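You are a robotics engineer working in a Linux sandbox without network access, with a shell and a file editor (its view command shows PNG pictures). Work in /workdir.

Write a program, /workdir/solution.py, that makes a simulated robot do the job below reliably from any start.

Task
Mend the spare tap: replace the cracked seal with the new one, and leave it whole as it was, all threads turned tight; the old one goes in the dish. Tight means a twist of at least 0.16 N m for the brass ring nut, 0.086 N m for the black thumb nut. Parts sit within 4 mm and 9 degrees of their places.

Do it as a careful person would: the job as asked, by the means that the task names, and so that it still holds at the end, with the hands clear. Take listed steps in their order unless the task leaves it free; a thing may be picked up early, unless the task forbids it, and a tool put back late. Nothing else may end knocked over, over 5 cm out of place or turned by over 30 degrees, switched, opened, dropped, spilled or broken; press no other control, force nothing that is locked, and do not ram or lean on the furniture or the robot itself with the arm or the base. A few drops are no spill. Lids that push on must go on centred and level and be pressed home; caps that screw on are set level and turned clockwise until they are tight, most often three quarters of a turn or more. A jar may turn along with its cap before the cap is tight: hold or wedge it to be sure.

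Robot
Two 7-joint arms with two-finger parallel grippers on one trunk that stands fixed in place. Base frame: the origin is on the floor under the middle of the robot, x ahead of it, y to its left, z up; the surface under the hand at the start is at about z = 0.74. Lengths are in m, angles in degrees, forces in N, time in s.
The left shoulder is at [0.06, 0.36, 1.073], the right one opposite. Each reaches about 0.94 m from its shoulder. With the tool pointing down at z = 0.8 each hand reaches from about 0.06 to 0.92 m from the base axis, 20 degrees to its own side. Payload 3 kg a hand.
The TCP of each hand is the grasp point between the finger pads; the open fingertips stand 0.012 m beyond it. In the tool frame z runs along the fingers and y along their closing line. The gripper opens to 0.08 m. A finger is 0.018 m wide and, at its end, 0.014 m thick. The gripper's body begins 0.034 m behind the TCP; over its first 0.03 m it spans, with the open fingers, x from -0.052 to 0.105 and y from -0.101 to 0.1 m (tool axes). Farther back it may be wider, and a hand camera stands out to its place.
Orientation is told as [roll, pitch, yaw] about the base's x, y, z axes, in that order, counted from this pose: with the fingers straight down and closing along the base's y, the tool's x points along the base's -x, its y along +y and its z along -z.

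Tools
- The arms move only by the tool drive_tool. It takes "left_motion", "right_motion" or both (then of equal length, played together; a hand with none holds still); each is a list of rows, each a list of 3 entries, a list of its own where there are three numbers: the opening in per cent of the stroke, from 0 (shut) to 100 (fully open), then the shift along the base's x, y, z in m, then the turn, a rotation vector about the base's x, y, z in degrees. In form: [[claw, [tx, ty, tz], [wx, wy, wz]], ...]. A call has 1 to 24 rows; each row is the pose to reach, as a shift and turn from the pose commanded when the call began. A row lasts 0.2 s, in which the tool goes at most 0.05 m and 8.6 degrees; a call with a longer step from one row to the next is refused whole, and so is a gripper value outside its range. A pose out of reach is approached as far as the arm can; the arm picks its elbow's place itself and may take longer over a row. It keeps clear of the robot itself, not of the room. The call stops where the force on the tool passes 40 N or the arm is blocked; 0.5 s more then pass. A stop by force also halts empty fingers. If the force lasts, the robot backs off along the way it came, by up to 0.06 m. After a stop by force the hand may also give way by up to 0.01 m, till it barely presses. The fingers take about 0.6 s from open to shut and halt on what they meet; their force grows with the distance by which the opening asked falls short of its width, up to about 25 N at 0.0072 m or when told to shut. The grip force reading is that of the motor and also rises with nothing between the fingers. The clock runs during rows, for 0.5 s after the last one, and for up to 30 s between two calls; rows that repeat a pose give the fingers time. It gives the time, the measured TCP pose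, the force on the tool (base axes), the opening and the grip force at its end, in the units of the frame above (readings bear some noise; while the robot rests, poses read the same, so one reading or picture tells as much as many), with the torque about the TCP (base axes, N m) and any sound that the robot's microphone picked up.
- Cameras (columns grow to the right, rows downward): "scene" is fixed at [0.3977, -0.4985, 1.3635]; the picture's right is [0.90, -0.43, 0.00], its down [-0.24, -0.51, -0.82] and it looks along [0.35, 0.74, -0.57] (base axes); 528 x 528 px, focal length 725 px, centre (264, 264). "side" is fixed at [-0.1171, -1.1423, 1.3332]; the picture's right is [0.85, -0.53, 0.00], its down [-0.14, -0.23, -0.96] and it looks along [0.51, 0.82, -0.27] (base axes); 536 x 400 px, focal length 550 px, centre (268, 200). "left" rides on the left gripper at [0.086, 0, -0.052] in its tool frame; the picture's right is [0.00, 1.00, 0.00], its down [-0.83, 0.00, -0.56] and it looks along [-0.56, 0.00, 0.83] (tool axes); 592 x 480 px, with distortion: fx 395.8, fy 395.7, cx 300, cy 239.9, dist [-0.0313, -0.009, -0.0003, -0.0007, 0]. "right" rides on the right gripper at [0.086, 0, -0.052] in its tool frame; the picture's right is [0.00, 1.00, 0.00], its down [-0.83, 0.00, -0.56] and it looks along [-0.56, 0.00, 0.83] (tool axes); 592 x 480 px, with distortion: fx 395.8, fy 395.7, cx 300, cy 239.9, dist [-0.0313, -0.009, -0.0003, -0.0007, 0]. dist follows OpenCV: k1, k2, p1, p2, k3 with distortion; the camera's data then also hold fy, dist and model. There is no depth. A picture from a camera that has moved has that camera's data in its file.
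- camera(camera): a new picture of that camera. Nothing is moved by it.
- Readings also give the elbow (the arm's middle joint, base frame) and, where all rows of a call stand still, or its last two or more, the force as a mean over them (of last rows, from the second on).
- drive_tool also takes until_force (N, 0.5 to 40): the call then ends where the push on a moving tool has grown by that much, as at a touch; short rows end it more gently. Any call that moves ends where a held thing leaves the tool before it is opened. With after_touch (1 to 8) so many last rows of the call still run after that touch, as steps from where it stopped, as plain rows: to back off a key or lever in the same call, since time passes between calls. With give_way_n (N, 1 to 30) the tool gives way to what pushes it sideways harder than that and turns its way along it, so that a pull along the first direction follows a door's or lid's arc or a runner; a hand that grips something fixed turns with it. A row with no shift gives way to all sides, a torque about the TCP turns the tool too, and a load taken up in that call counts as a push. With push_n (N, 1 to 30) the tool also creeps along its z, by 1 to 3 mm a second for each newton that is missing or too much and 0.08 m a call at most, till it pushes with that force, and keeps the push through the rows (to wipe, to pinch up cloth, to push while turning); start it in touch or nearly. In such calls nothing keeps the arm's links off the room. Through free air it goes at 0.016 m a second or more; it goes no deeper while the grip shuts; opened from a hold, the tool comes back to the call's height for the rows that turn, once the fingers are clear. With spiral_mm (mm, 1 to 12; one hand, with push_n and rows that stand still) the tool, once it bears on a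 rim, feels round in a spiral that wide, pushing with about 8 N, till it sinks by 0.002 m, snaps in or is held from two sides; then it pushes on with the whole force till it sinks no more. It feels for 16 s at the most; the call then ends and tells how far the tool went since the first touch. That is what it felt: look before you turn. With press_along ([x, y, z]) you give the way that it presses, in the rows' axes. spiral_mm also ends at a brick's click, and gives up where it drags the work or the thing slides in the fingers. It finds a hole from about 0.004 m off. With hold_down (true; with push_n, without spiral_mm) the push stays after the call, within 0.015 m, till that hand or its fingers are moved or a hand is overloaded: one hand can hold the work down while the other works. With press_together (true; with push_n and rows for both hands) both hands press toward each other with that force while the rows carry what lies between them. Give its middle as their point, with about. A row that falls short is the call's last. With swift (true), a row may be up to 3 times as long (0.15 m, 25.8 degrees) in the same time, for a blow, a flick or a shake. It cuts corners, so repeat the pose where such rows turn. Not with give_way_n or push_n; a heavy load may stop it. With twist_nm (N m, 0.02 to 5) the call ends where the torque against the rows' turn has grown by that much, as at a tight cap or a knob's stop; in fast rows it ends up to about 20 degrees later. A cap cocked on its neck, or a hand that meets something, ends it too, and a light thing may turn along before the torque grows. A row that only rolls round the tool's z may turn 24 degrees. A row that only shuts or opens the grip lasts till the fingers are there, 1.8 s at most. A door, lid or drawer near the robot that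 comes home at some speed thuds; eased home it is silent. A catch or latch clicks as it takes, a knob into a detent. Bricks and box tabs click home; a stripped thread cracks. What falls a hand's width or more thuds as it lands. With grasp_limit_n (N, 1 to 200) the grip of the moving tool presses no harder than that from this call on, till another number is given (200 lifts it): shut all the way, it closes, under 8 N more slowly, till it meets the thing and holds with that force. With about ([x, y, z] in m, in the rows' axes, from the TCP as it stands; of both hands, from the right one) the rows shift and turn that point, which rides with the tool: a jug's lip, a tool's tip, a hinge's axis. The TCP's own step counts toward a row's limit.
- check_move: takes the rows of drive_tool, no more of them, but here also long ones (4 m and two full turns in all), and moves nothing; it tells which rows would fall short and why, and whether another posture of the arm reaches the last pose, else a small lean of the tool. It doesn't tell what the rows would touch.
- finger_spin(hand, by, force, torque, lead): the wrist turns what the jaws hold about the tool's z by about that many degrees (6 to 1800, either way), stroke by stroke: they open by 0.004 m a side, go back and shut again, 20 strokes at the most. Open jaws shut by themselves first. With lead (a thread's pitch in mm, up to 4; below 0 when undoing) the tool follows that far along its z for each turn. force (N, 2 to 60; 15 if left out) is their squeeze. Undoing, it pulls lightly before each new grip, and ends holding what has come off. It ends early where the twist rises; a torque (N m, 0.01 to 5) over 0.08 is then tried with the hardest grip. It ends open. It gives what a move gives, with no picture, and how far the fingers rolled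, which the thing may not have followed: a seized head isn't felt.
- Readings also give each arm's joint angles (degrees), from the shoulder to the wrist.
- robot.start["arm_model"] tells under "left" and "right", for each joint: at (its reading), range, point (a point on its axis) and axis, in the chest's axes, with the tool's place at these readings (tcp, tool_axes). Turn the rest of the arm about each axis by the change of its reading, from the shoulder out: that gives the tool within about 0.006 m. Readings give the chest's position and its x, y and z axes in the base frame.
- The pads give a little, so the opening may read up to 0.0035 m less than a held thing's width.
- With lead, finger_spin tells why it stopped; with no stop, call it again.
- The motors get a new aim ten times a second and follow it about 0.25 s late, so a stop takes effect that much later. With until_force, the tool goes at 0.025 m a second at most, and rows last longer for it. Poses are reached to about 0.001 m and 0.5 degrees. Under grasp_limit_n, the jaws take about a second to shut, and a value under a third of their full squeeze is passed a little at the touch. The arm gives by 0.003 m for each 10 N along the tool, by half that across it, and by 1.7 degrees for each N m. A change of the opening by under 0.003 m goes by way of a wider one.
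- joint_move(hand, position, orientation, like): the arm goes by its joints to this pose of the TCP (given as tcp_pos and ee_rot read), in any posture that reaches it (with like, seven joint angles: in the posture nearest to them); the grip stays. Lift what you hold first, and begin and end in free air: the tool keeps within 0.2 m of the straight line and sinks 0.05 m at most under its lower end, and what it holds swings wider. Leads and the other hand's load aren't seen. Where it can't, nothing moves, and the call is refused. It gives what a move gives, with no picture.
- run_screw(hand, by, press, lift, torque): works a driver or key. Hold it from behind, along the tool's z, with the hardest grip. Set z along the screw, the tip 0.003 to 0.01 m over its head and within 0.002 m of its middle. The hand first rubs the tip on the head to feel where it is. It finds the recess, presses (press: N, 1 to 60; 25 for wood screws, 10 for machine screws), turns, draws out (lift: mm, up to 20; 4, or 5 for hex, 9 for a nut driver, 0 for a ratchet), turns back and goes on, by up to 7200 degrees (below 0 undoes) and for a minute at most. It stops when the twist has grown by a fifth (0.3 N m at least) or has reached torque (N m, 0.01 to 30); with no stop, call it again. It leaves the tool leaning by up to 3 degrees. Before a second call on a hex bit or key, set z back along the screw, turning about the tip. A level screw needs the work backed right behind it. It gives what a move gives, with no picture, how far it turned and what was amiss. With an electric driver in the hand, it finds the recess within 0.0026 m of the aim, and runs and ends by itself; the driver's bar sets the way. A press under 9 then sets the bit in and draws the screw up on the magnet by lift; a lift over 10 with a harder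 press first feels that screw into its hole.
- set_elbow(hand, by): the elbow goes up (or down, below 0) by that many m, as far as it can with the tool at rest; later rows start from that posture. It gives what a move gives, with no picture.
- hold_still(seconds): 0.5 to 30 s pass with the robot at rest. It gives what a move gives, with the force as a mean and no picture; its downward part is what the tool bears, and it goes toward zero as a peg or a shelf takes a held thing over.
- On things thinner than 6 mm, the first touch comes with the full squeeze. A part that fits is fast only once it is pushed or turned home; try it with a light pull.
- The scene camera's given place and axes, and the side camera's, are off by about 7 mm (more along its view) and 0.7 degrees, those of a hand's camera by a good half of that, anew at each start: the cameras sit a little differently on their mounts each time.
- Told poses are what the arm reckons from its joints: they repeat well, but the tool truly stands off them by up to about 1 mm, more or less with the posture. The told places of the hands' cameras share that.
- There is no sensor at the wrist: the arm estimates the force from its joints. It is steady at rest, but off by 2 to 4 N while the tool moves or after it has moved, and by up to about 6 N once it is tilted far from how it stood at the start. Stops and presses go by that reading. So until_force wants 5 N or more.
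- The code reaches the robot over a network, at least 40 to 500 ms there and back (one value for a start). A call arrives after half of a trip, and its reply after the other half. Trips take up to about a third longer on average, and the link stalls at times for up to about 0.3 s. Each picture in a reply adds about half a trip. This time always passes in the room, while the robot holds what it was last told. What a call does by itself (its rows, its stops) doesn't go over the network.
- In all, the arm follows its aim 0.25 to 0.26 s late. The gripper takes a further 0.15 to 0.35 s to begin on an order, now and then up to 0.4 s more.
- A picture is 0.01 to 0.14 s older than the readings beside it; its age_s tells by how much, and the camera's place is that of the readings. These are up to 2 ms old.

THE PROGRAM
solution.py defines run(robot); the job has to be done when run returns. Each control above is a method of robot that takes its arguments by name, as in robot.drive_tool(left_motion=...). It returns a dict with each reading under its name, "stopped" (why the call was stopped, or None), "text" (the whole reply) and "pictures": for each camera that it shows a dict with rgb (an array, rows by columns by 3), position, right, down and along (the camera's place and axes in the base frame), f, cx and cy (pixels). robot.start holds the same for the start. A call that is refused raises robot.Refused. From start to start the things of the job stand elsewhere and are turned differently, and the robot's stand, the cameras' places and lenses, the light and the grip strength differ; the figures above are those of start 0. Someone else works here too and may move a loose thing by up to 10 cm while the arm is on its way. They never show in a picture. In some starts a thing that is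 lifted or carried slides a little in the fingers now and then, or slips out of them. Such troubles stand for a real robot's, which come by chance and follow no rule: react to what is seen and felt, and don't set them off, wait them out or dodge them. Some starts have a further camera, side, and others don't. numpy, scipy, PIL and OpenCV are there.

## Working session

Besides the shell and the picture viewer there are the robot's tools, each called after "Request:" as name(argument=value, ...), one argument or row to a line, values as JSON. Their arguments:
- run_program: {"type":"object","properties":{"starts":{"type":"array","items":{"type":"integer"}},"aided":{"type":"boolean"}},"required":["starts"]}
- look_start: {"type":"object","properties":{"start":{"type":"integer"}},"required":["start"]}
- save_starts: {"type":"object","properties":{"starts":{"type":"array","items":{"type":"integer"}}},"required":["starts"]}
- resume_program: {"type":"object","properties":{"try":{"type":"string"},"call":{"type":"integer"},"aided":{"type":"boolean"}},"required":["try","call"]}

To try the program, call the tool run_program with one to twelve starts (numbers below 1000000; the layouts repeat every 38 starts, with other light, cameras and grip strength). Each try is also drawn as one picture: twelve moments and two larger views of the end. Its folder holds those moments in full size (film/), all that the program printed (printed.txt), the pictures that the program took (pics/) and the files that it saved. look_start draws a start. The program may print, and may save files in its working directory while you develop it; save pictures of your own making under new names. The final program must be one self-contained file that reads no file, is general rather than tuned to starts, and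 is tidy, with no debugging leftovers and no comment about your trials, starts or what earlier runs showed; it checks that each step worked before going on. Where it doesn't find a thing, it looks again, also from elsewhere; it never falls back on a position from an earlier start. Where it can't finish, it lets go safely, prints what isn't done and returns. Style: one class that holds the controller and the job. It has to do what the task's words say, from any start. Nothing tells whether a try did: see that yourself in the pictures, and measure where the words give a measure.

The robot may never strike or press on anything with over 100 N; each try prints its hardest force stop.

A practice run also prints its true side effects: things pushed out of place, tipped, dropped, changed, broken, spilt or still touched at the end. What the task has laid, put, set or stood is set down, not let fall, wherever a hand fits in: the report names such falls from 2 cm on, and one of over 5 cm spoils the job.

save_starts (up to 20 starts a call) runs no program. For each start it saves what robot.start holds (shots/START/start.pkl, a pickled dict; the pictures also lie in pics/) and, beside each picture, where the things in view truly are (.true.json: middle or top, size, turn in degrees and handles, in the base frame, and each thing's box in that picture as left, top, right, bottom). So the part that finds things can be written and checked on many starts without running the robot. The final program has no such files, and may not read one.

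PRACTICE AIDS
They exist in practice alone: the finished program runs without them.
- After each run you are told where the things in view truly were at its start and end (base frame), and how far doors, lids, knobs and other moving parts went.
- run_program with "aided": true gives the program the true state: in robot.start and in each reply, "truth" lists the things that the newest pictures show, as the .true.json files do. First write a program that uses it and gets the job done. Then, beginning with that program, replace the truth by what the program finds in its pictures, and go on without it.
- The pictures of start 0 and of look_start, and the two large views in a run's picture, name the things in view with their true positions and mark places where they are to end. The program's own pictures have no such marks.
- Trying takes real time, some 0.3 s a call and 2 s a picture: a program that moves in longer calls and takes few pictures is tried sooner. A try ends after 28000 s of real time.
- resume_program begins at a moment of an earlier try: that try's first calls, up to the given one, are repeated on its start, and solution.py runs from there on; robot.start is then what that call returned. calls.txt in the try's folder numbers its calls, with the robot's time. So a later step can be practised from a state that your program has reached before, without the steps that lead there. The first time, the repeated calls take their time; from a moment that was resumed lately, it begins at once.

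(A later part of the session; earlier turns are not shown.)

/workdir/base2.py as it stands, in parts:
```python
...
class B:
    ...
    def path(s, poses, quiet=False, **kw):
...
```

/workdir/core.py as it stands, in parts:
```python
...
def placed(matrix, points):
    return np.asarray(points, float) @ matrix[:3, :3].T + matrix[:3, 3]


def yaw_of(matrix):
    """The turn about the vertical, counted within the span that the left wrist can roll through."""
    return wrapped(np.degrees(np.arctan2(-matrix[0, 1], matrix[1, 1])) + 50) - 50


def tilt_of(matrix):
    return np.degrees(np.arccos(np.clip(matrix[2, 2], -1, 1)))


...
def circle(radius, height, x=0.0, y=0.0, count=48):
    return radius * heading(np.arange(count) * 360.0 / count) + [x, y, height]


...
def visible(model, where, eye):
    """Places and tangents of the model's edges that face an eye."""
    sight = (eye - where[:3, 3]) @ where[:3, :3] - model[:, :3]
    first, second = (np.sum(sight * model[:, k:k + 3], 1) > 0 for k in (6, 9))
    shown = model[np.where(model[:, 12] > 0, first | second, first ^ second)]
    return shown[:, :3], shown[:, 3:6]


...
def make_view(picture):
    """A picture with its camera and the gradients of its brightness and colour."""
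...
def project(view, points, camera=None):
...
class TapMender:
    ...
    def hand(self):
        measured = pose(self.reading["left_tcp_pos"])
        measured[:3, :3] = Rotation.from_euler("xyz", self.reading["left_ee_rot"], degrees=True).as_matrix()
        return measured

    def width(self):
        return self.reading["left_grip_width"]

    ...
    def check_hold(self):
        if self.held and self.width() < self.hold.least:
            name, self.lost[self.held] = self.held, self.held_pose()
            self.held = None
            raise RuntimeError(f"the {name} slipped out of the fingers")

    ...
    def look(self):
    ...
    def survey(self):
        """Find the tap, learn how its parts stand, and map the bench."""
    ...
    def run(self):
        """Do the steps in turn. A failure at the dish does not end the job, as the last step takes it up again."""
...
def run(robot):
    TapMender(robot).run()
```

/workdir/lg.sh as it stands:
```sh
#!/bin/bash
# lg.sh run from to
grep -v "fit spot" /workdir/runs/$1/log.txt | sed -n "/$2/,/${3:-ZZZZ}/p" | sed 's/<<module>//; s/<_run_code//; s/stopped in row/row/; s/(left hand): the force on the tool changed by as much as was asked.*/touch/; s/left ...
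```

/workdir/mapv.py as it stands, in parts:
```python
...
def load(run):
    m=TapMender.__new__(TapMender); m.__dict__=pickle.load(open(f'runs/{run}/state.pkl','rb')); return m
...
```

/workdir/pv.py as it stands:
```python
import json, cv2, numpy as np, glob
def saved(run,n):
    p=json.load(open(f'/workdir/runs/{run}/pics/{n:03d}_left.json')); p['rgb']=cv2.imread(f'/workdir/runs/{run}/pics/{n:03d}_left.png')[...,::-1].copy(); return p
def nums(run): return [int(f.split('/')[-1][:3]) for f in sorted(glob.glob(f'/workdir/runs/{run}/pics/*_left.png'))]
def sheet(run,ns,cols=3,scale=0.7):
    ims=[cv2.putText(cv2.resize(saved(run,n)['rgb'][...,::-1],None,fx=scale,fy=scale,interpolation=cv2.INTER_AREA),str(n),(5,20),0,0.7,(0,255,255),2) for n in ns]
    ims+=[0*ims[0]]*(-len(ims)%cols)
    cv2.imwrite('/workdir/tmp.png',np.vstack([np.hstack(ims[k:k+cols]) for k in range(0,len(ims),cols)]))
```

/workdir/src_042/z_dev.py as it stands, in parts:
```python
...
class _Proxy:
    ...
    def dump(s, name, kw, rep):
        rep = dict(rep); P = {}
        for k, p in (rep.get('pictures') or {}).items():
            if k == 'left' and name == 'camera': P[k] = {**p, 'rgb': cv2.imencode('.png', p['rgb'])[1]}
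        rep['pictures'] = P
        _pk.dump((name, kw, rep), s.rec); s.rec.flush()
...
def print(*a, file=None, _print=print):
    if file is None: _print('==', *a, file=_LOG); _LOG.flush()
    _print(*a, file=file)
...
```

View /workdir/m.png

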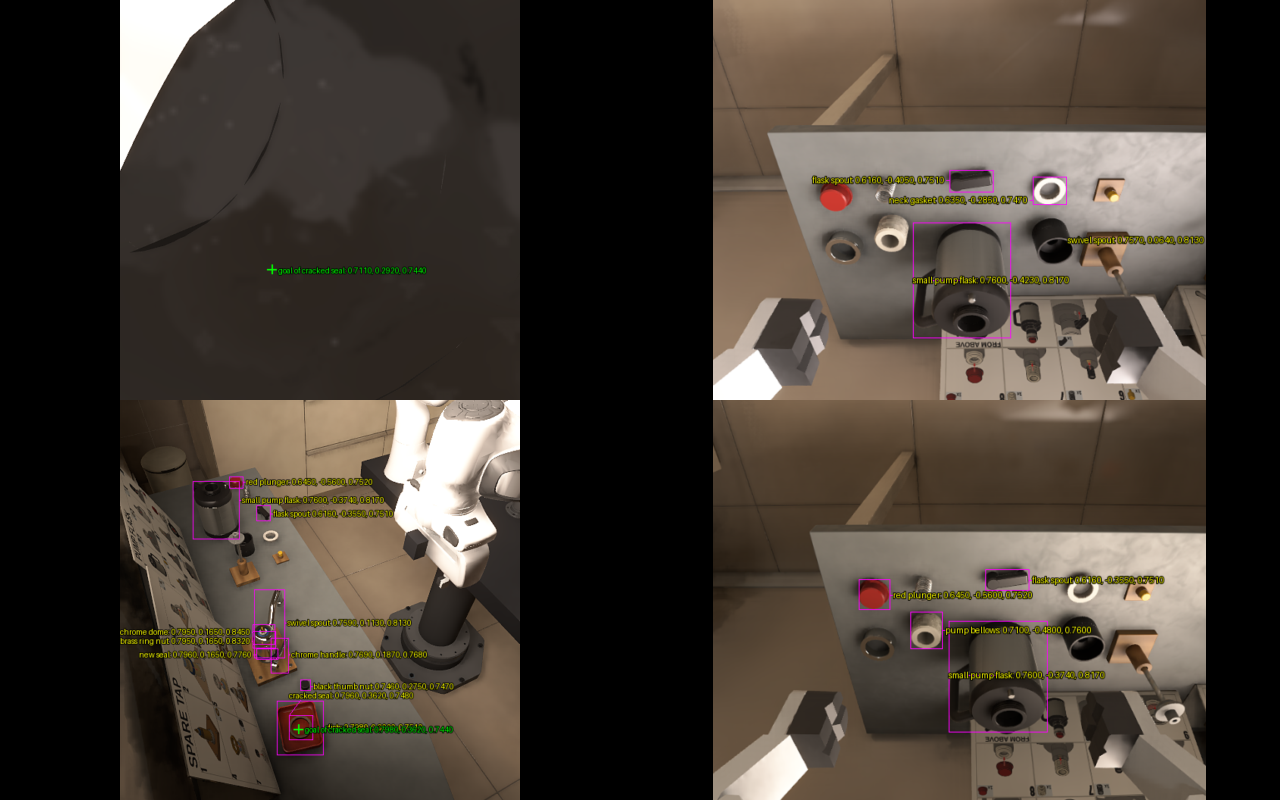

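Request:
run_program(
  starts=[328],
  aided=true,
)

```text
start 328: the program ran to its end; ended at 1333 s after 317 calls; force stops 0; side effects: none; picture: runs/043_start328/film.png
truly, at the start (base frame, m): new seal middle [0.744, -0.083, 0.744], turned -39.0 degrees; swivel spout middle [0.759, 0.063, 0.814], turned -125.0 degrees; chrome handle middle [0.761, 0.115, 0.858], turned -90.0 degrees; brass ring nut middle [0.795, 0.115, 0.832], turned -90.0 degrees; chrome dome middle [0.795, 0.115, 0.845], turned -90.0 degrees; black thumb nut middle [0.795, 0.115, 0.871], turned -90.0 degrees; cracked seal middle [0.795, 0.115, 0.775], turned -90.0 degrees; dish inside top [0.644, 0.169, 0.744], turned 62.0 degrees; short siphon middle [0.76, -0.17, 0.827], turned -90.0 degrees; air valve middle [0.64, -0.19, 0.756], turned -90.0 degrees; pump chamber middle [0.725, -0.27, 0.764], turned -90.0 degrees; neck gasket middle [0.635, -0.285, 0.747], turned -90.0 degrees; wooden valve holder middle [0.64, -0.19, 0.748], turned -90.0 degrees; small pump flask middle [0.76, -0.423, 0.817], turned -90.0 degrees; wooden siphon holder middle [0.76, -0.17, 0.77], turned -90.0 degrees; dish middle [0.644, 0.169, 0.751], turned 62.0 degrees
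truly, at the end (base frame, m): new seal middle [0.795, 0.115, 0.776], turned -10.0 degrees; swivel spout middle [0.758, 0.064, 0.813], turned -126.0 degrees; chrome handle middle [0.761, 0.115, 0.858], turned -91.0 degrees; brass ring nut middle [0.795, 0.115, 0.832], turned 30.0 degrees; chrome dome middle [0.795, 0.115, 0.845], turned -90.0 degrees; black thumb nut middle [0.795, 0.115, 0.871], turned -24.0 degrees; cracked seal middle [0.646, 0.169, 0.748], turned 61.0 degrees; dish inside top [0.644, 0.169, 0.744], turned 62.0 degrees; dish middle [0.644, 0.169, 0.751], turned 62.0 degrees; flask spout middle [0.616, -0.405, 0.751], turned -170.0 degrees; neck gasket middle [0.635, -0.285, 0.747], turned -90.0 degrees; small pump flask middle [0.76, -0.423, 0.817], turned -90.0 degrees
truly, parts that move: door lever turns from 0 (shut) to 40 (open) degrees: -0 at the start, -0 to -0 on the way, -0 at the end
find the tap
plan where to lay the parts
take off the thumb nut
take off the handle
take off the dome
take off the ring nut
take off the spout
clear round the tap
take off the old seal
put the old seal in the dish
fit the new seal
fit the spout
fit the ring nut
fit the dome
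fit the handle
fit the thumb nut
see that the old seal is still in the dish
The tap is mended.
real 1526s cpu 53s sim 1333s calls 317
```

```bash
cd /workdir; W=170 ./lg.sh 043_start328 "take off the spout" "clear round" | grep -v "^ fit" | tail -14; W=170 ./lg.sh 043_start328 "fit the new seal" "fit the spout" | grep -v "^ fit" | head -50; grep -m3 "T new seal" runs/043_start328/log.txt
```

```text
 T spout [759 64 928] y-125 t1 f0.892
 T cracked seal [795 115 775] y-90 t0 f0.771
#95 582s move n12 p[614.5 -40.5 803] r[-0.1 0 -100.1] F[0 -0 -3] Tz0.17 w16.6 
 T spout [614 -47 804] y-100 t1 f0.768
#96 LOOK look<set_down<park
#97 583s move n2 p[615.4 -40.1 798.4] r[-0.1 -0.7 -99.1] F[-0 -1 -3] Tz-0.10 w16.6 
 T spout [615 -46 799] y-99 t0 f0.764
#98 585s feel n7 p[616.4 -40.6 773.7] r[-0.1 -0.8 -99.2] F[-1 -0 -3] Tz0.07 w16.6 
 T spout [616 -47 775] y-99 t0 f0.74
#99 586s set_opening n1 p[616.5 -40.3 773.8] r[-0.1 -0.8 -99.2] F[-1 0 -2] Tz0.11 w38.6 
 T spout [616 -47 774] y-99 t0 f0.74
#100 588s move n3 p[615.4 -40.1 848.3] r[0.2 -0.8 -99.1] F[-1 -1 -1] Tz0.14 w38.6 
#101 LOOK look<park<remove
== clear round the tap
== fit the new seal
#137 658s move n15 p[742.8 -81 831.6] r[-0.1 -22.1 -90.1] F[-1 -2 -2] Tz0.32 w64.6 
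#138 LOOK look<pick<take
#139 659s move n3 p[743.2 -82.6 776.5] r[-0.1 -22.1 -90] F[-0 -1 -2] Tz0.07 w64.6 
#140 661s feel n5 p[743.1 -82.6 756.9] r[-0.1 -22.1 -90] F[-1 -1 -2] Tz0.35 w64.6 
#141 662s shut n1 grasp=200 p[743.2 -82.5 757.1] r[-0.1 -22.1 -90] F[-1 -2 -2] Tz0.32 w48.1 
 T new seal [744 -83 745] y-38 t0 f0.741
#142 664s move n3 p[743.3 -82.2 831.8] r[-0.1 -22.1 -90] F[-0 -1 -3] Tz0.20 w48.1 
 T new seal [744 -83 820] y-38 t0 f0.815
#143 670s move n20 p[722 276.6 832.4] r[0 -21.6 -60] F[-1 -2 -1] Tz0.27 w48.1 
 T new seal [723 277 821] y-8 t1 f0.816
#144 LOOK look<set_down<park
#145 672s move n3 p[723.2 276.8 781.3] r[0.1 -22.2 -60] F[-1 -2 -1] Tz0.10 w48.1 
 T new seal [724 277 769] y-8 t0 f0.765
#146 674s feel n7 p[723.3 276.7 756.4] r[0.1 -22.2 -60.1] F[-0 -1 -2] Tz0.29 w48.1 
 T new seal [724 277 745] y-8 t0 f0.74
#147 675s set_opening n1 p[723.3 276.7 756.4] r[0.1 -22.2 -60] F[-0 -1 -1] Tz0.27 w65 
 T new seal [724 277 744] y-8 t0 f0.74
#148 676s move n3 p[722.9 277.1 831.3] r[0.2 -22.2 -60.1] F[-1 -2 -2] Tz0.36 w65 
#149 LOOK look<park<fetch
#150 682s move n24 p[705.8 240.3 940.6] r[0 33.3 93.4] F[-1 -1 -3] Tz0.17 w65 
#151 684s move n8 p[721.3 278.5 830.7] r[-0.3 50.2 119.7] F[-1 -1 -1] Tz0.49 w65 
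#152 LOOK look<pick<fetch
#153 686s move n3 p[721.6 279.6 776.3] r[-0.3 50.2 119.7] F[-1 -0 -3] Tz0.37 w65 
#154 687s feel n5 p[720.8 280.6 756.3] r[-0.3 50.2 119.7] F[-2 -2 -3] Tz0.46 w65 
#155 689s shut n1 grasp=200 p[720.9 279.8 756.5] r[0.1 49.9 120.1] F[-2 -1 -3] Tz0.36 w48 
 T new seal [723 276 745] y-8 t0 f0.74
#156 690s move n3 p[721 280.5 831.6] r[0.1 49.9 120.1] F[-1 0 -4] Tz0.18 w48 
 T new seal [724 277 820] y-8 t0 f0.815
#157 693s move n11 p[790.8 117.9 911.4] r[0.2 49.9 120.1] F[-1 -2 -4] Tz0.44 w48 
 T new seal [794 114 900] y-8 t0 f0.895
#158 LOOK look<lower_onto_post<put_on_post
#159 694s move n2 p[792.3 118.3 898.8] r[0.1 49.9 120.1] F[-2 -2 -3] Tz0.46 w48 
 T new seal [795 115 887] y-8 t0 f0.882
#160 698s feel n14 p[792.4 118.5 845.6] r[-0.6 49.9 119.6] F[-1 -0 -3] Tz0.23 w48 
 T new seal [795 115 834] y-8 t0 f0.829
#161 704s wiggle n24 p[792.7 118.4 842] r[-0.6 49.9 119.6] F[-1 -0 -2] Tz0.36 w48 
 T new seal [796 115 830] y-8 t0 f0.826
#162 709s wiggle n24 p[792.5 119.1 840.1] r[-0.6 49.9 119.6] F[-1 -1 -2] Tz0.32 w48 
 T new seal [795 116 828] y-8 t0 f0.824
#163 710s feel n14 p[792.5 119 840] r[-0.6 49.9 119.6] F[-1 -1 -3] Tz0.09 w48 STOP row 3 touch
 T new seal [795 115 828] y-8 t0 f0.824
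#164 716s wiggle n24 p[792.6 118.5 836.4] r[-0.6 49.9 119.6] F[-1 -0 -3] Tz0.36 w48 
 T new seal [796 115 825] y-8 t0 f0.82
#165 721s wiggle n24 p[792.5 118.6 834.6] r[-0.6 49.9 119.6] F[-1 0 -2] Tz0.05 w48 
 T new seal [795 115 823] y-8 t0 f0.818
#166 724s feel n12 p[792.7 118.3 787.3] r[-0.5 49.9 119.6] F[-0 -1 -1] Tz0.39 w48 
 T new seal [795 115 776] y-8 t0 f0.771
#167 LOOK look<lower_onto_post<put_on_post
#168 726s set_opening n1 p[792.6 118.4 786.1] r[-0.5 49.9 119.7] F[-0 -0 -3] Tz0.28 w65 
      T new seal [744 -83 744] y-39.0 t0 foot 0.74
      T new seal [744 -83 745] y-38.0 t0 foot 0.741
      T new seal [744 -83 820] y-38.0 t0 foot 0.815
```

```bash
cd /workdir; cat replay.py rec.py; python3 - <<'EOF'
from pv import *
ns=nums('042_start328'); print(ns)
sheet('042_start328',[n for n in ns if 100<n<140][-9:],3,0.7)
EOF
```

```text
"""Run the survey of core.TapMender on a run's recorded pictures (no robot)."""
import core, numpy as np, sys, time
from rec import *
class Fake:
    class Refused(Exception): pass
    def __init__(s, run):
        s.R = records(run); s.start = s.R[0][2]; s.cams = [i for i, r in enumerate(s.R) if r[0] == 'camera']; s.k = 0
    def camera(s, **kw):
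        r = s.R[s.cams[s.k]]; s.k += 1
        return {**r[2], 'pictures': {'left': pic(r)}}
    def goto(s, n): s.k = s.cams.index(n)
def truth(rep):
    T = rep.get('truth') or []; T = T['things'] if isinstance(T, dict) else T
    return {t['name']: t for t in T}
def surveyed(run):
    m = core.TapMender(Fake(run)); m.views = None
    cal = m.calibrate; m.scores = []
    def c(views, model, doubt):
        q = cal(views, model, doubt); m.scores.append(round(float(q), 2)); m.views = views
        return q
    m.calibrate = c
    m.move = m.travel = m.touch_tap = lambda *a: None
    try: m.survey()
    except RuntimeError as e: m.err = e
    else: m.err = None
    return m
if __name__ == '__main__':
    for run in sys.argv[1:]:
        t = time.time(); m = surveyed(run); print(run, m.scores, np.round(m.tap[:3, 3] * 1e3, 1), np.round(m.mount[:3, 3] * 1e3, 1), m.err, {k: np.round(v[:2, 3] * 1e3) for k, v in m.lying.items()}, [round(float(core.yaw_of(m.home[k])), 1) for k in ('spout', 'handle')], round(time.time() - t, 1), flush=True)
import pickle, cv2, numpy as np
def records(run):
    out=[]; f=open(f'/workdir/runs/{run}/rec.pkl','rb')
    while True:
        try: out.append(pickle.load(f))
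        except Exception: break
    return out
def pic(r):
    p=dict(r[2]['pictures']['left']); p['rgb']=cv2.imdecode(p['rgb'],1); return p
[0, 3, 6, 8, 10, 13, 15, 18, 20, 23, 25, 28, 30, 40, 52, 58, 60, 67, 72, 74, 81, 86, 89, 101, 106, 108, 115, 120, 123, 131, 136, 139, 146, 148, 156, 157, 159, 164]
```

View /workdir/tmp.png

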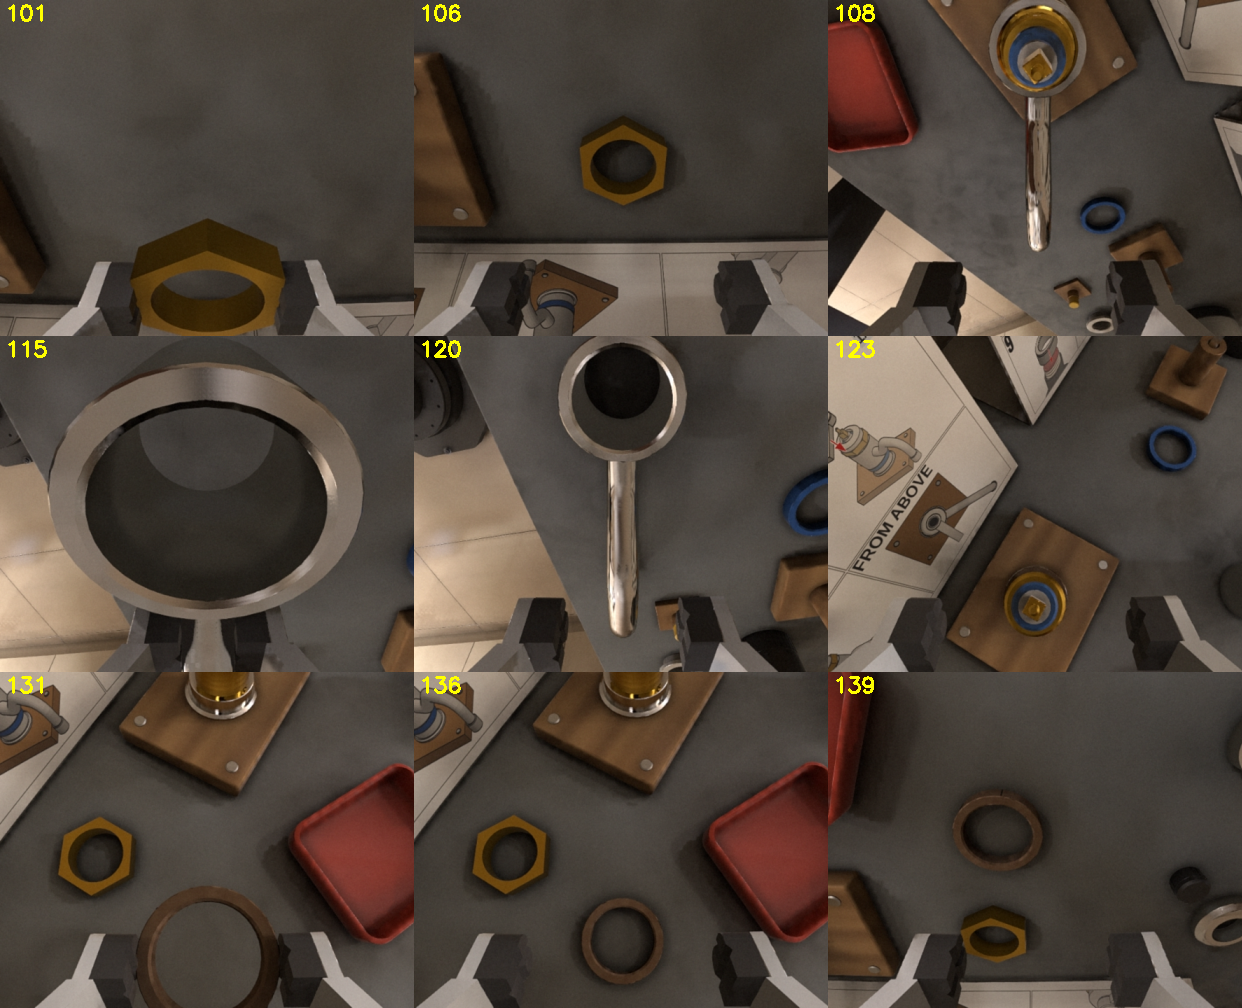

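```bash
cd /workdir; python3 - <<'EOF'
from pv import *
sheet('042_start322',[67,76,78,83,103,112,142,216,223,224,355,360],4,0.56)
import shutil; shutil.copy('tmp.png','m.png')
print(nums('042_start325'))
sheet('042_start320',[62,72,75,77,84,89,292,298,301,303,309,315],4,0.56)
EOF
```

```text
[0, 4, 7, 9, 11, 14, 16, 19, 21, 24, 26, 29, 31, 41, 53, 59, 61, 68, 73, 75, 82, 87, 89, 102, 107, 109, 119, 121, 124, 126, 129, 132, 135, 137, 139, 141, 143, 145, 148, 152, 154, 156, 158, 162, 165, 167, 169, 171, 173, 176, 178, 180, 184, 186, 188, 191, 194, 197, 199, 201, 203, 206, 208, 210, 212, 214, 216, 218, 222, 225, 227, 229, 231, 233, 235, 238, 240, 244, 246, 248, 250, 253, 257, 259, 261, 263, 265, 267, 269, 276, 281, 284, 291, 296, 299, 306, 308, 314, 315, 317, 323, 329, 333, 337, 343, 349, 352, 354, 360, 366, 373, 384, 391, 393, 399, 405, 408, 410, 416, 423, 426, 428, 434, 439, 446, 457, 474, 478, 480, 481]
```

View /workdir/m.png

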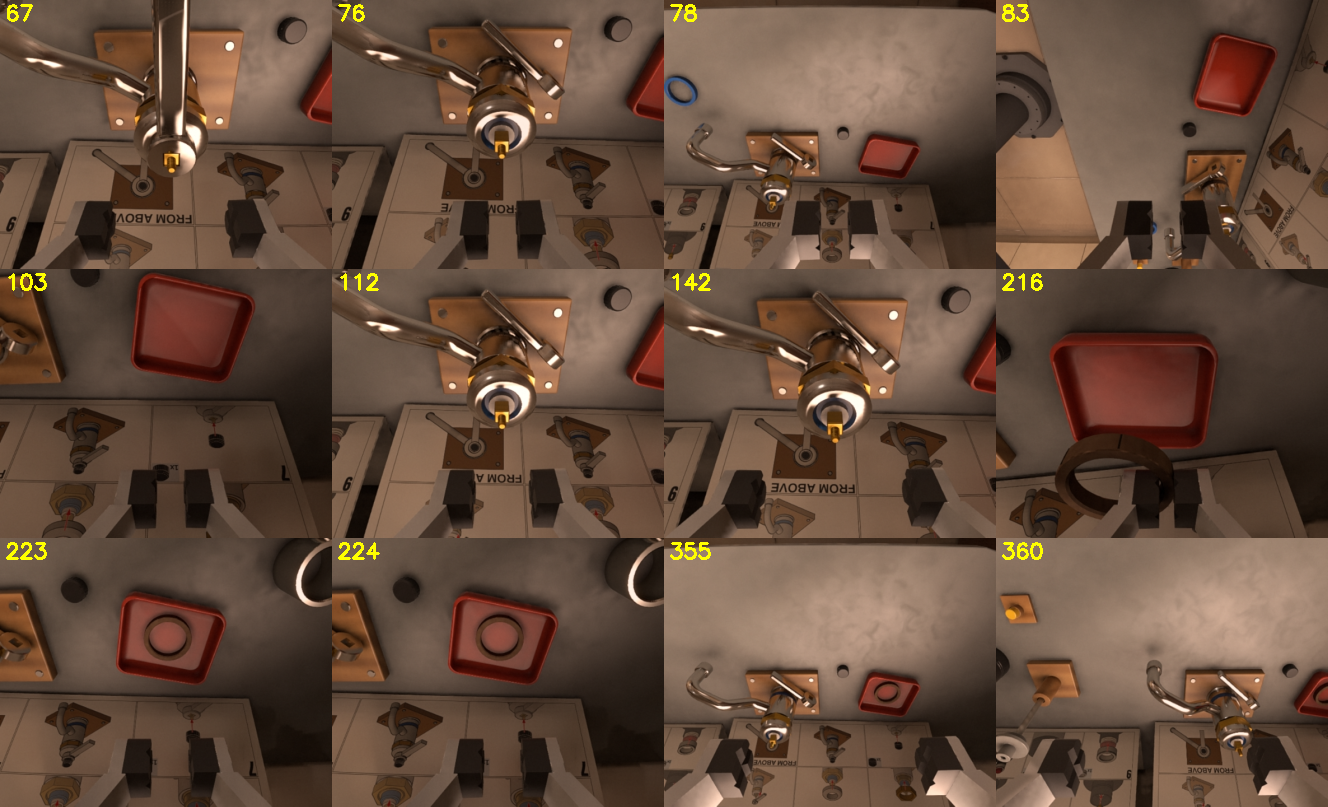

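View /workdir/tmp.png

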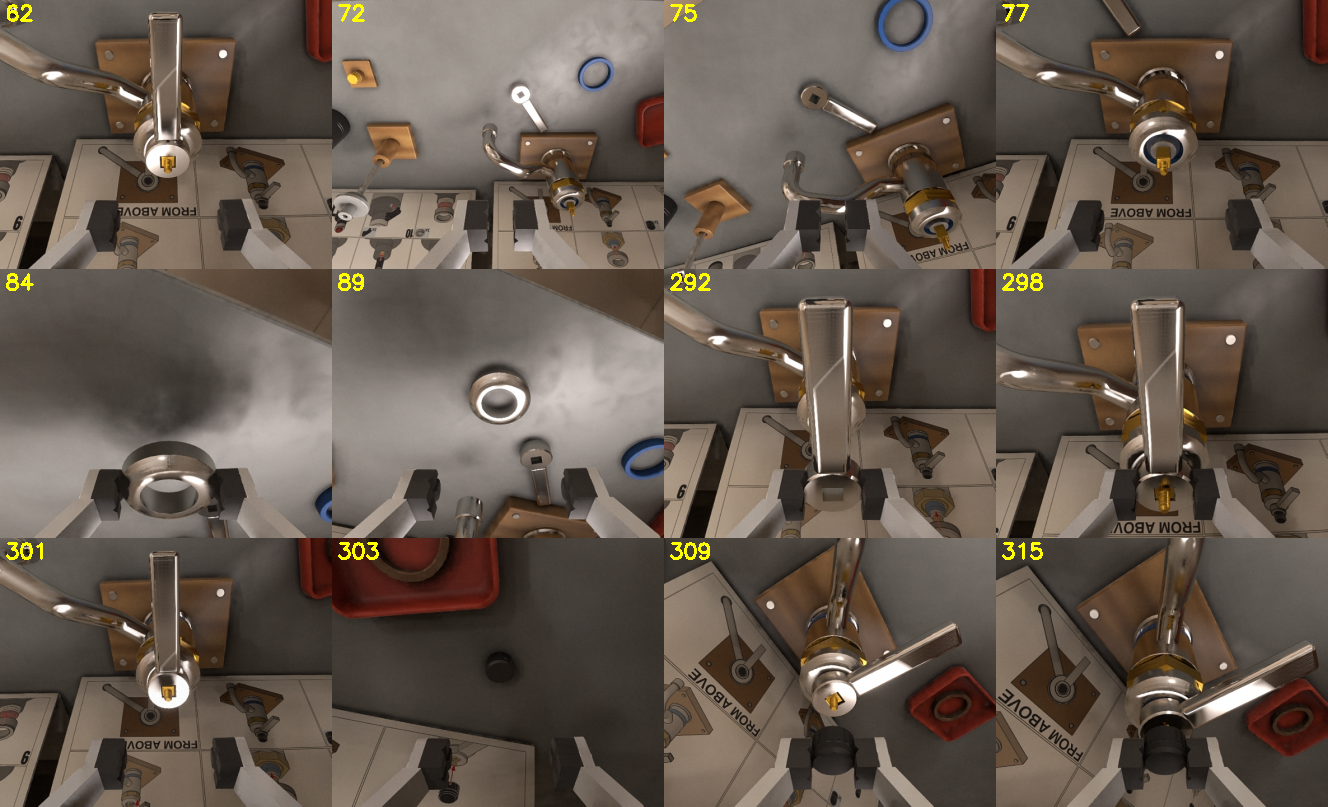

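```bash
cd /workdir; python3 - <<'EOF'
from pv import *
import cv2, numpy as np
def crop(run,n,box,k):
    im=saved(run,n)['rgb'][...,::-1]; x0,y0,x1,y1=box
    return cv2.putText(cv2.resize(im[y0:y1,x0:x1],None,fx=k,fy=k,interpolation=cv2.INTER_CUBIC),f'{run[-3:]}/{n}',(5,20),0,0.7,(0,255,255),2)
print(nums('042_start324'))
ims=[crop('042_start320',62,(235,0,365,400),2.0),crop('042_start320',301,(235,0,365,400),2.0),crop('042_start320',292,(235,30,365,430),2.0)]
ns=nums('042_start324')
ims+=[crop('042_start324',ns[-12],(235,30,365,430),2.0),crop('042_start324',ns[-11],(235,30,365,430),2.0)]
cv2.imwrite('tmp.png',np.hstack(ims))
EOF
python3 - <<'EOF'
import json,glob
f=sorted(glob.glob('/workdir/shots/*/*.true.json')+glob.glob('/workdir/shots/*/pics/*.true.json'))
print(len(f))
for g in f[:6]:
    T=json.load(open(g)); T=T['things'] if isinstance(T,dict) else T
    for t in T:
        if t['name'] in('chrome handle','chrome dome','brass ring nut'): print(t)
    if any(t['name']=='chrome handle' for t in T): break
EOF
grep -h "T chrome handle.* t1[0-9][0-9]\|T chrome dome.* t1[0-9][0-9]\|T brass ring nut.* t1[0-9][0-9]\|T new seal.* t1[0-9][0-9]" runs/*/log.txt | awk '{print $2,$3}' | sort | uniq -c
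```

```text
[0, 4, 7, 9, 12, 14, 17, 19, 22, 25, 27, 30, 32, 42, 55, 61, 63, 70, 75, 77, 84, 90, 92, 104, 109, 111, 118, 123, 126, 134, 139, 142, 149, 151, 157, 158, 160, 167, 176, 181, 183, 189, 196, 199, 201, 203, 209, 215, 222, 234, 241, 243, 249, 256, 259, 261, 267, 273, 276, 278, 285, 290, 297, 308, 325, 329, 332, 333]
152
{'name': 'chrome handle', 'centre': [0.761, 0.115, 0.858], 'size': [0.028, 0.096, 0.012], 'yaw': -90.0, 'tilt': 0, 'foot_top_z': [0.852, 0.864], 'box': [113, 319, 142, 358]}
{'name': 'brass ring nut', 'centre': [0.795, 0.115, 0.832], 'size': [0.045, 0.052, 0.012], 'yaw': -90.0, 'tilt': 0, 'foot_top_z': [0.826, 0.838], 'box': [123, 336, 169, 368]}
{'name': 'chrome dome', 'centre': [0.795, 0.115, 0.845], 'size': [0.047, 0.047, 0.012], 'yaw': -90.0, 'tilt': 0, 'foot_top_z': [0.838, 0.851], 'box': [123, 346, 165, 376]}
     19 brass ring
      3 chrome dome
```

View /workdir/tmp.png

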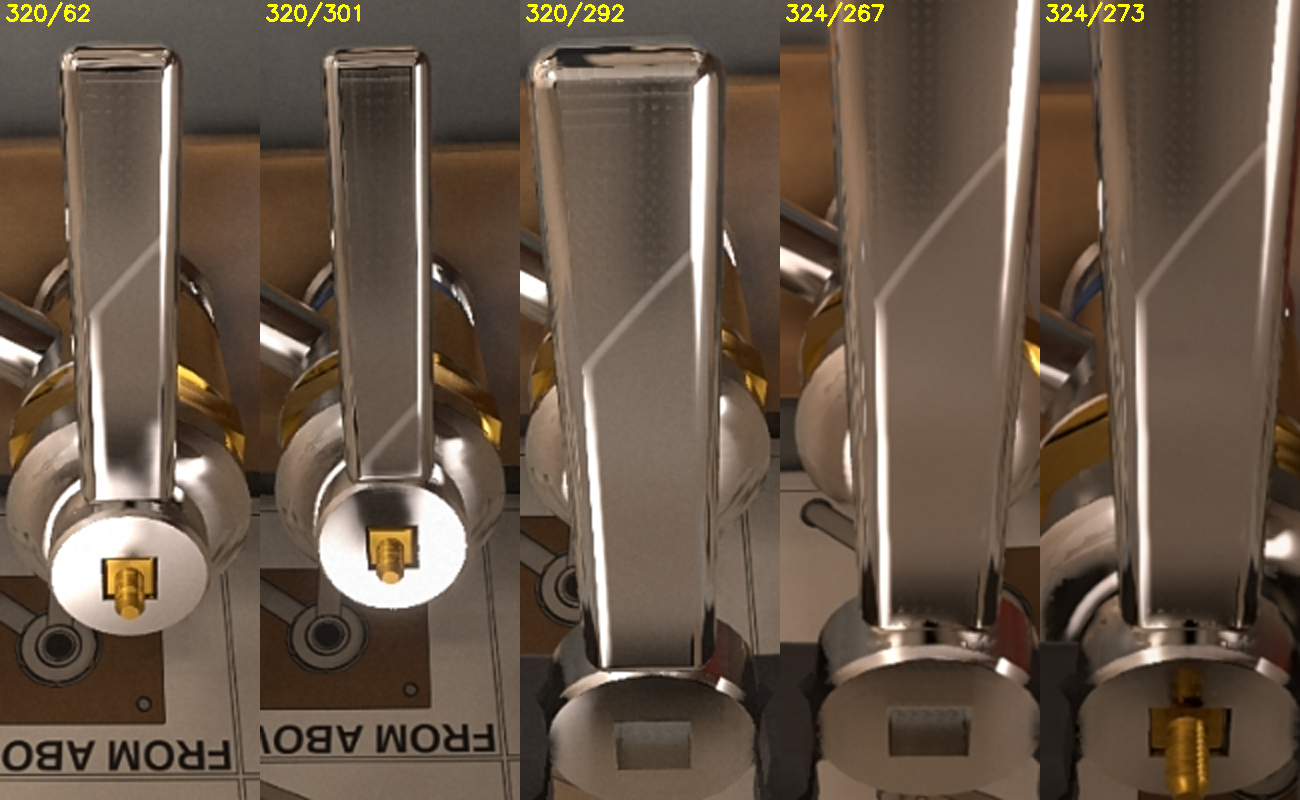

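```bash
cd /workdir; for r in runs/0[2-4]*_start*; do grep -B1 "slipped out" $r/printed.txt 2>/dev/null | tr '\n' '|' | sed "s#^#$r #; s/ out of the fingers//g; s/$/\n/" ; done | grep slipped | sed 's#runs/##' | cut -c1-170; ls runs | cut -c1-3 | sort | uniq -c | tail -16 | tr '\n' ' '; python3 - <<'EOF'
from pv import *
sheet('042_start325',[109,119,121,124,126,137,141,148,253,257,267,269],4,0.56)
EOF
```

```text
030_start24 take off the ring nut|  the ring nut slipped|
030_start8   the ring nut does not come undone|  the ring nut slipped|
032_start0 take off the ring nut|  the ring nut slipped|
032_start17 fit the handle|  the handle slipped|
032_start37 take off the dome|  the dome slipped|
033_start0 take off the ring nut|  the ring nut slipped|
034_start100   >> dropping the old seal|  the old seal slipped|
034_start101   >> dropping the handle|  the handle slipped|--|  >> dropping the dome|  the dome slipped|--|  >> dropping the spout|  the spout slipped|clear round the tap
034_start102   >> dropping the thumb nut|  the thumb nut slipped|
034_start103   >> dropping the thumb nut|  the thumb nut slipped|--|  >> dropping the old seal|  the old seal slipped|--|  >> dropping the spout|  the spout slipped|--|  
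034_start104   >> dropping the ring nut|  the ring nut slipped|--|  >> dropping the dome|  the dome slipped|
034_start105   >> dropping the new seal|  the new seal slipped|
034_start106   >> dropping the thumb nut|  the thumb nut slipped|--|  >> dropping the old seal|  the old seal slipped|
034_start107   >> dropping the thumb nut|  the thumb nut slipped|--|  >> dropping the ring nut|  the ring nut slipped|--|  >> dropping the spout|  the spout slipped|--|  
034_start109   >> dropping the handle|  the handle slipped|--|  >> dropping the new seal|  the new seal slipped|
034_start110   >> dropping the new seal|  the new seal slipped|fit the spout|  the spout slipped|  >> dropping the spout|  the spout slipped|--|fit the dome|  the dome sl
034_start111   >> dropping the thumb nut|  the thumb nut slipped|--|  >> dropping the handle|  the handle slipped|--|  >> dropping the ring nut|  the ring nut slipped|--|
035_start100   >> dropping the thumb nut|  the thumb nut slipped|--|  >> dropping the thumb nut|  the thumb nut slipped|cycle 2|  the thumb nut slipped|  >> dropping the 
035_start101   >> dropping the thumb nut|  the thumb nut slipped|
035_start102   >> dropping the thumb nut|  the thumb nut slipped|--|  >> dropping the thumb nut|  the thumb nut slipped|--|  >> dropping the thumb nut|  the thumb nut sli
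035_start103   >> dropping the thumb nut|  the thumb nut slipped|
035_start104   >> dropping the thumb nut|  the thumb nut slipped|
035_start105   >> dropping the thumb nut|  the thumb nut slipped|
038_start25 fit the dome|  the dome slipped|
038_start35 fit the ring nut|  the ring nut slipped|
039_start191 take off the ring nut|  the ring nut slipped|
039_start195 take off the ring nut|  the ring nut slipped|
039_start198 take off the dome|  the dome slipped|
042_start320 take off the handle|  the handle slipped|
042_start321 fit the spout|  the spout slipped|
042_start322 take off the handle|  the handle slipped|
042_start323 take off the ring nut|  the ring nut slipped|take off the spout|  the spout slipped|
042_start325 take off the spout|  the spout slipped|
      1 028       2 029      12 030       1 031      12 032      12 033      12 034       6 035       2 036       2 037      12 038      12 039      12 040      10 041      12 042       1 043 
```

View /workdir/tmp.png

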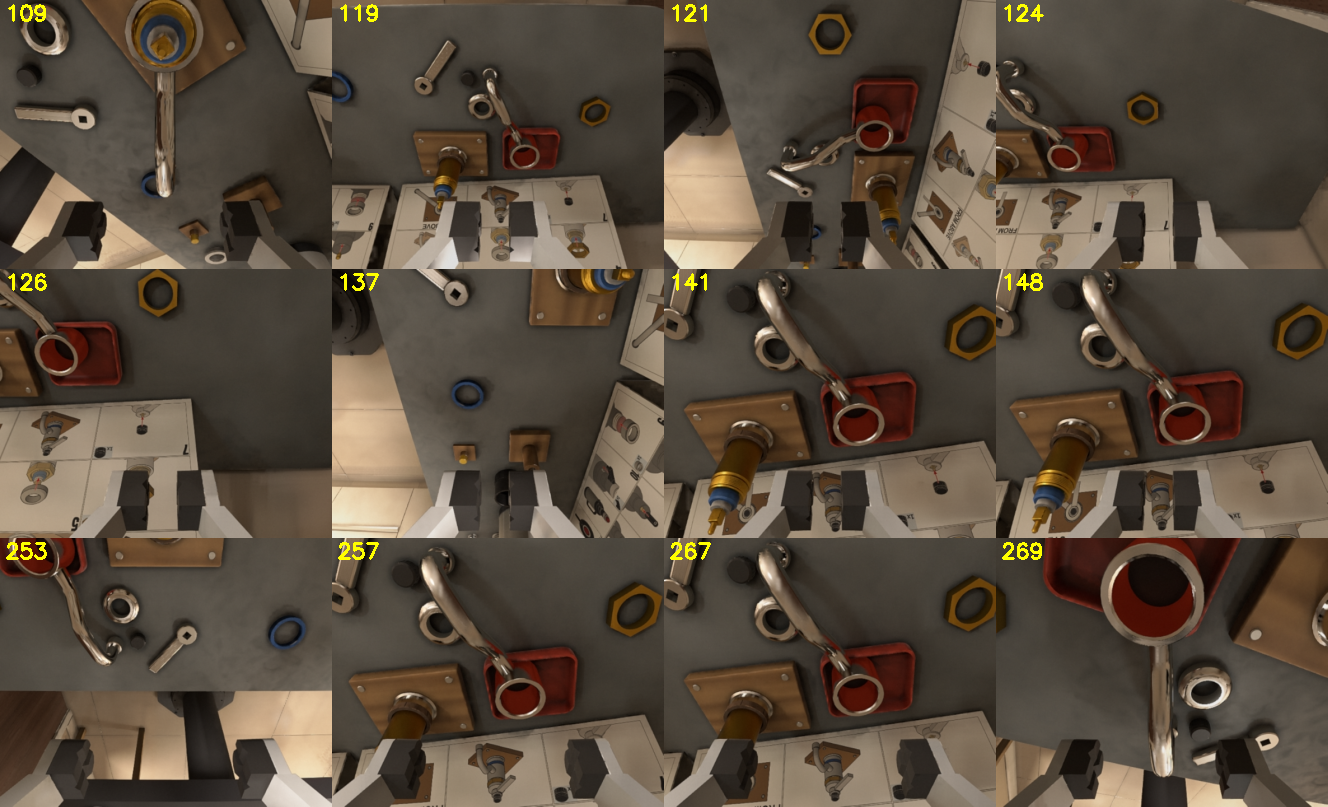

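```bash
cd /workdir; cat kin.py; cat > off.py <<'EOF'
"""Offline state from the saved pictures of a final-build run."""
import core, numpy as np, pickle, os
from core import *
from pv import saved, nums
CAM = np.eye(4); CAM[:3, :3] = np.array([[0, 1, 0], [0.83, 0, 0.56], [0.56, 0, -0.83]]).T
CAM[:3, :3] = Rotation.from_matrix(CAM[:3, :3]).as_matrix(); CAM[:3, 3] = [-0.086, 0, 0.052]
def reply(run, n, width):
    p = saved(run, n); told = make_view(p).told
    H = told @ np.linalg.inv(CAM)
    return {'left_tcp_pos': H[:3, 3], 'left_ee_rot': Rotation.from_matrix(H[:3, :3]).as_euler('xyz', degrees=True), 'left_grip_width': width, 'pictures': {'left': p}}
class Fake:
    def __init__(s, run): s.run = run; s.ns = nums(run)[1:]; s.k = 0; s.width = 0.08; s.start = reply(run, 0, 0.08)
    def camera(s, **kw):
        s.k += 1; return reply(s.run, s.ns[s.k - 1], s.width)
def state(run):
    m = TapMender(Fake(run)); f = f'/workdir/v/{run}.pkl'
    if os.path.exists(f): m.__dict__.update(pickle.load(open(f, 'rb')))
    else:
        m.move = m.travel = m.touch_tap = lambda *a: None
        m.survey(); pickle.dump({k: v for k, v in m.__dict__.items() if k in ('mount', 'grey', 'tap', 'home', 'mounted', 'lying', 'clutter', 'ground', 'bench', 'brink')}, open(f, 'wb'))
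    return m
def view(m, n, width=0.02):
    m.robot.k = m.robot.ns.index(n); m.robot.width = width; return m.look()
def P(W): return 'None' if W is None else f"[{W[0,3]*1e3:.1f} {W[1,3]*1e3:.1f} {W[2,3]*1e3:.1f}] y{yaw_of(W):.0f} t{tilt_of(W):.0f}"
def draw(m, n, v, items):
    im = saved(m.robot.run, n)['rgb'][..., ::-1].copy(); im = cv2.resize(im, None, fx=2, fy=2, interpolation=cv2.INTER_CUBIC)
    for model, W, col in items:
        for x, y in project(v, placed(W, visible(model, W, v.camera[:3, 3])[0])): cv2.circle(im, (int(2 * x + 0.5), int(2 * y + 0.5)), 1, col, -1)
    return im
if __name__ == '__main__':
    import sys
    for r in sys.argv[1:]:
        m = state(r); print(r, P(m.tap), {k: P(v) for k, v in m.lying.items()}, m.reading['left_ee_rot'], flush=True)
EOF
python3 -c "
import off,numpy as np; r=off.reply('042_start328',0,0.08); print(r['left_tcp_pos'],r['left_ee_rot'])"
(python3 off.py 042_start320 042_start322 &  python3 off.py 042_start325 042_start328; wait)
```

```text
import numpy as np, pickle
from scipy.spatial.transform import Rotation as Rot
from scipy.optimize import least_squares
DOWN = np.diag([-1.0, 1.0, -1.0])
st=pickle.load(open('/workdir/shots/1/start.pkl','rb'))
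M=st['arm_model']['left']; chest=np.array(st['chest position'])
AT=np.array(M['at']); RG=np.array(M['range']); PT=np.array(M['point']); AX=np.array(M['axis']); AX/=np.linalg.norm(AX,axis=1)[:,None]
def fk(q):
    R=np.eye(3); t=np.zeros(3); J=[]
    Rs=Rot.from_rotvec(AX*np.radians(np.array(q)-AT)[:,None]).as_matrix()
    for i in range(7):
        J.append((R@PT[i]+t+chest,R@AX[i]))
        t=t+R@(PT[i]-Rs[i]@PT[i]); R=R@Rs[i]
    return R@np.array(M['tcp'])+t+chest, R@np.array(M['tool_axes']).T, J
def lean(heading,tilt):
    "fingers point along heading; camera side up"
    return (Rot.from_euler('z',heading+180,degrees=True)*Rot.from_euler('y',tilt,degrees=True)).as_matrix()
def ik(p,R,q0,w=0.002):
    def f(q):
        pp,RR,_=fk(q)
        return np.r_[(pp-p)*100,Rot.from_matrix(RR@(R@DOWN).T).as_rotvec()*20,w*(q-q0)*np.array([.3,.3,1,.3,.3,.3,.1])]
    r=least_squares(f,np.clip(q0,RG[:,0]+6,RG[:,1]-6),bounds=(RG[:,0]+5,RG[:,1]-5))
    return r.x,np.linalg.norm(r.fun[:6])
if __name__=='__main__':
    np.set_printoptions(precision=0,suppress=True,linewidth=150)
    print((lean(0,50)@DOWN).round(2).tolist())
    for p in ([0.795,0.115,0.785],[0.845,0.215,0.785],[0.795,0.215,0.89],[0.78,0.35,0.756],[0.68,0.15,0.756]):
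        for h in (-90,-60,-40,-20,0,20,40,60,90):
            q,e=ik(np.array(p),lean(h,50),np.array([15,45,0,90,0,20,(h-180+15) if h>-50 else h+195.]))
            print(p,h,q,round(e,2))
[0.52030436 0.3041818  1.0880398 ] [ 0.08922385 -0.22607514  0.06701296]
042_start320 [795.9 115.5 740.0] y-0 t0 {'dish': '[710.7 292.0 740.6] y109 t0', 'new seal': '[643.8 156.3 739.6] y0 t0'} [-1.31532451e-01 -2.75809806e-02  6.00571988e+01]
042_start325 [795.1 163.4 740.0] y-0 t0 {'dish': '[779.7 307.7 739.7] y91 t0', 'new seal': '[657.1 -10.7 739.5] y0 t0'} [ 0.24494205  0.21145858 60.2054027 ]
042_start322 [795.4 164.6 740.0] y0 t0 {'dish': '[797.3 362.0 739.9] y78 t0', 'new seal': '[664.5 7.6 739.5] y0 t0'} [ 0.07133673  0.13958064 60.06490126]
042_start328 [793.6 113.9 740.0] y-0 t0 {'dish': '[643.9 167.6 740.2] y59 t0', 'new seal': '[742.5 -84.1 739.7] y0 t0'} [-4.02346566e-02 -1.18720778e-01  5.98610241e+01]
```

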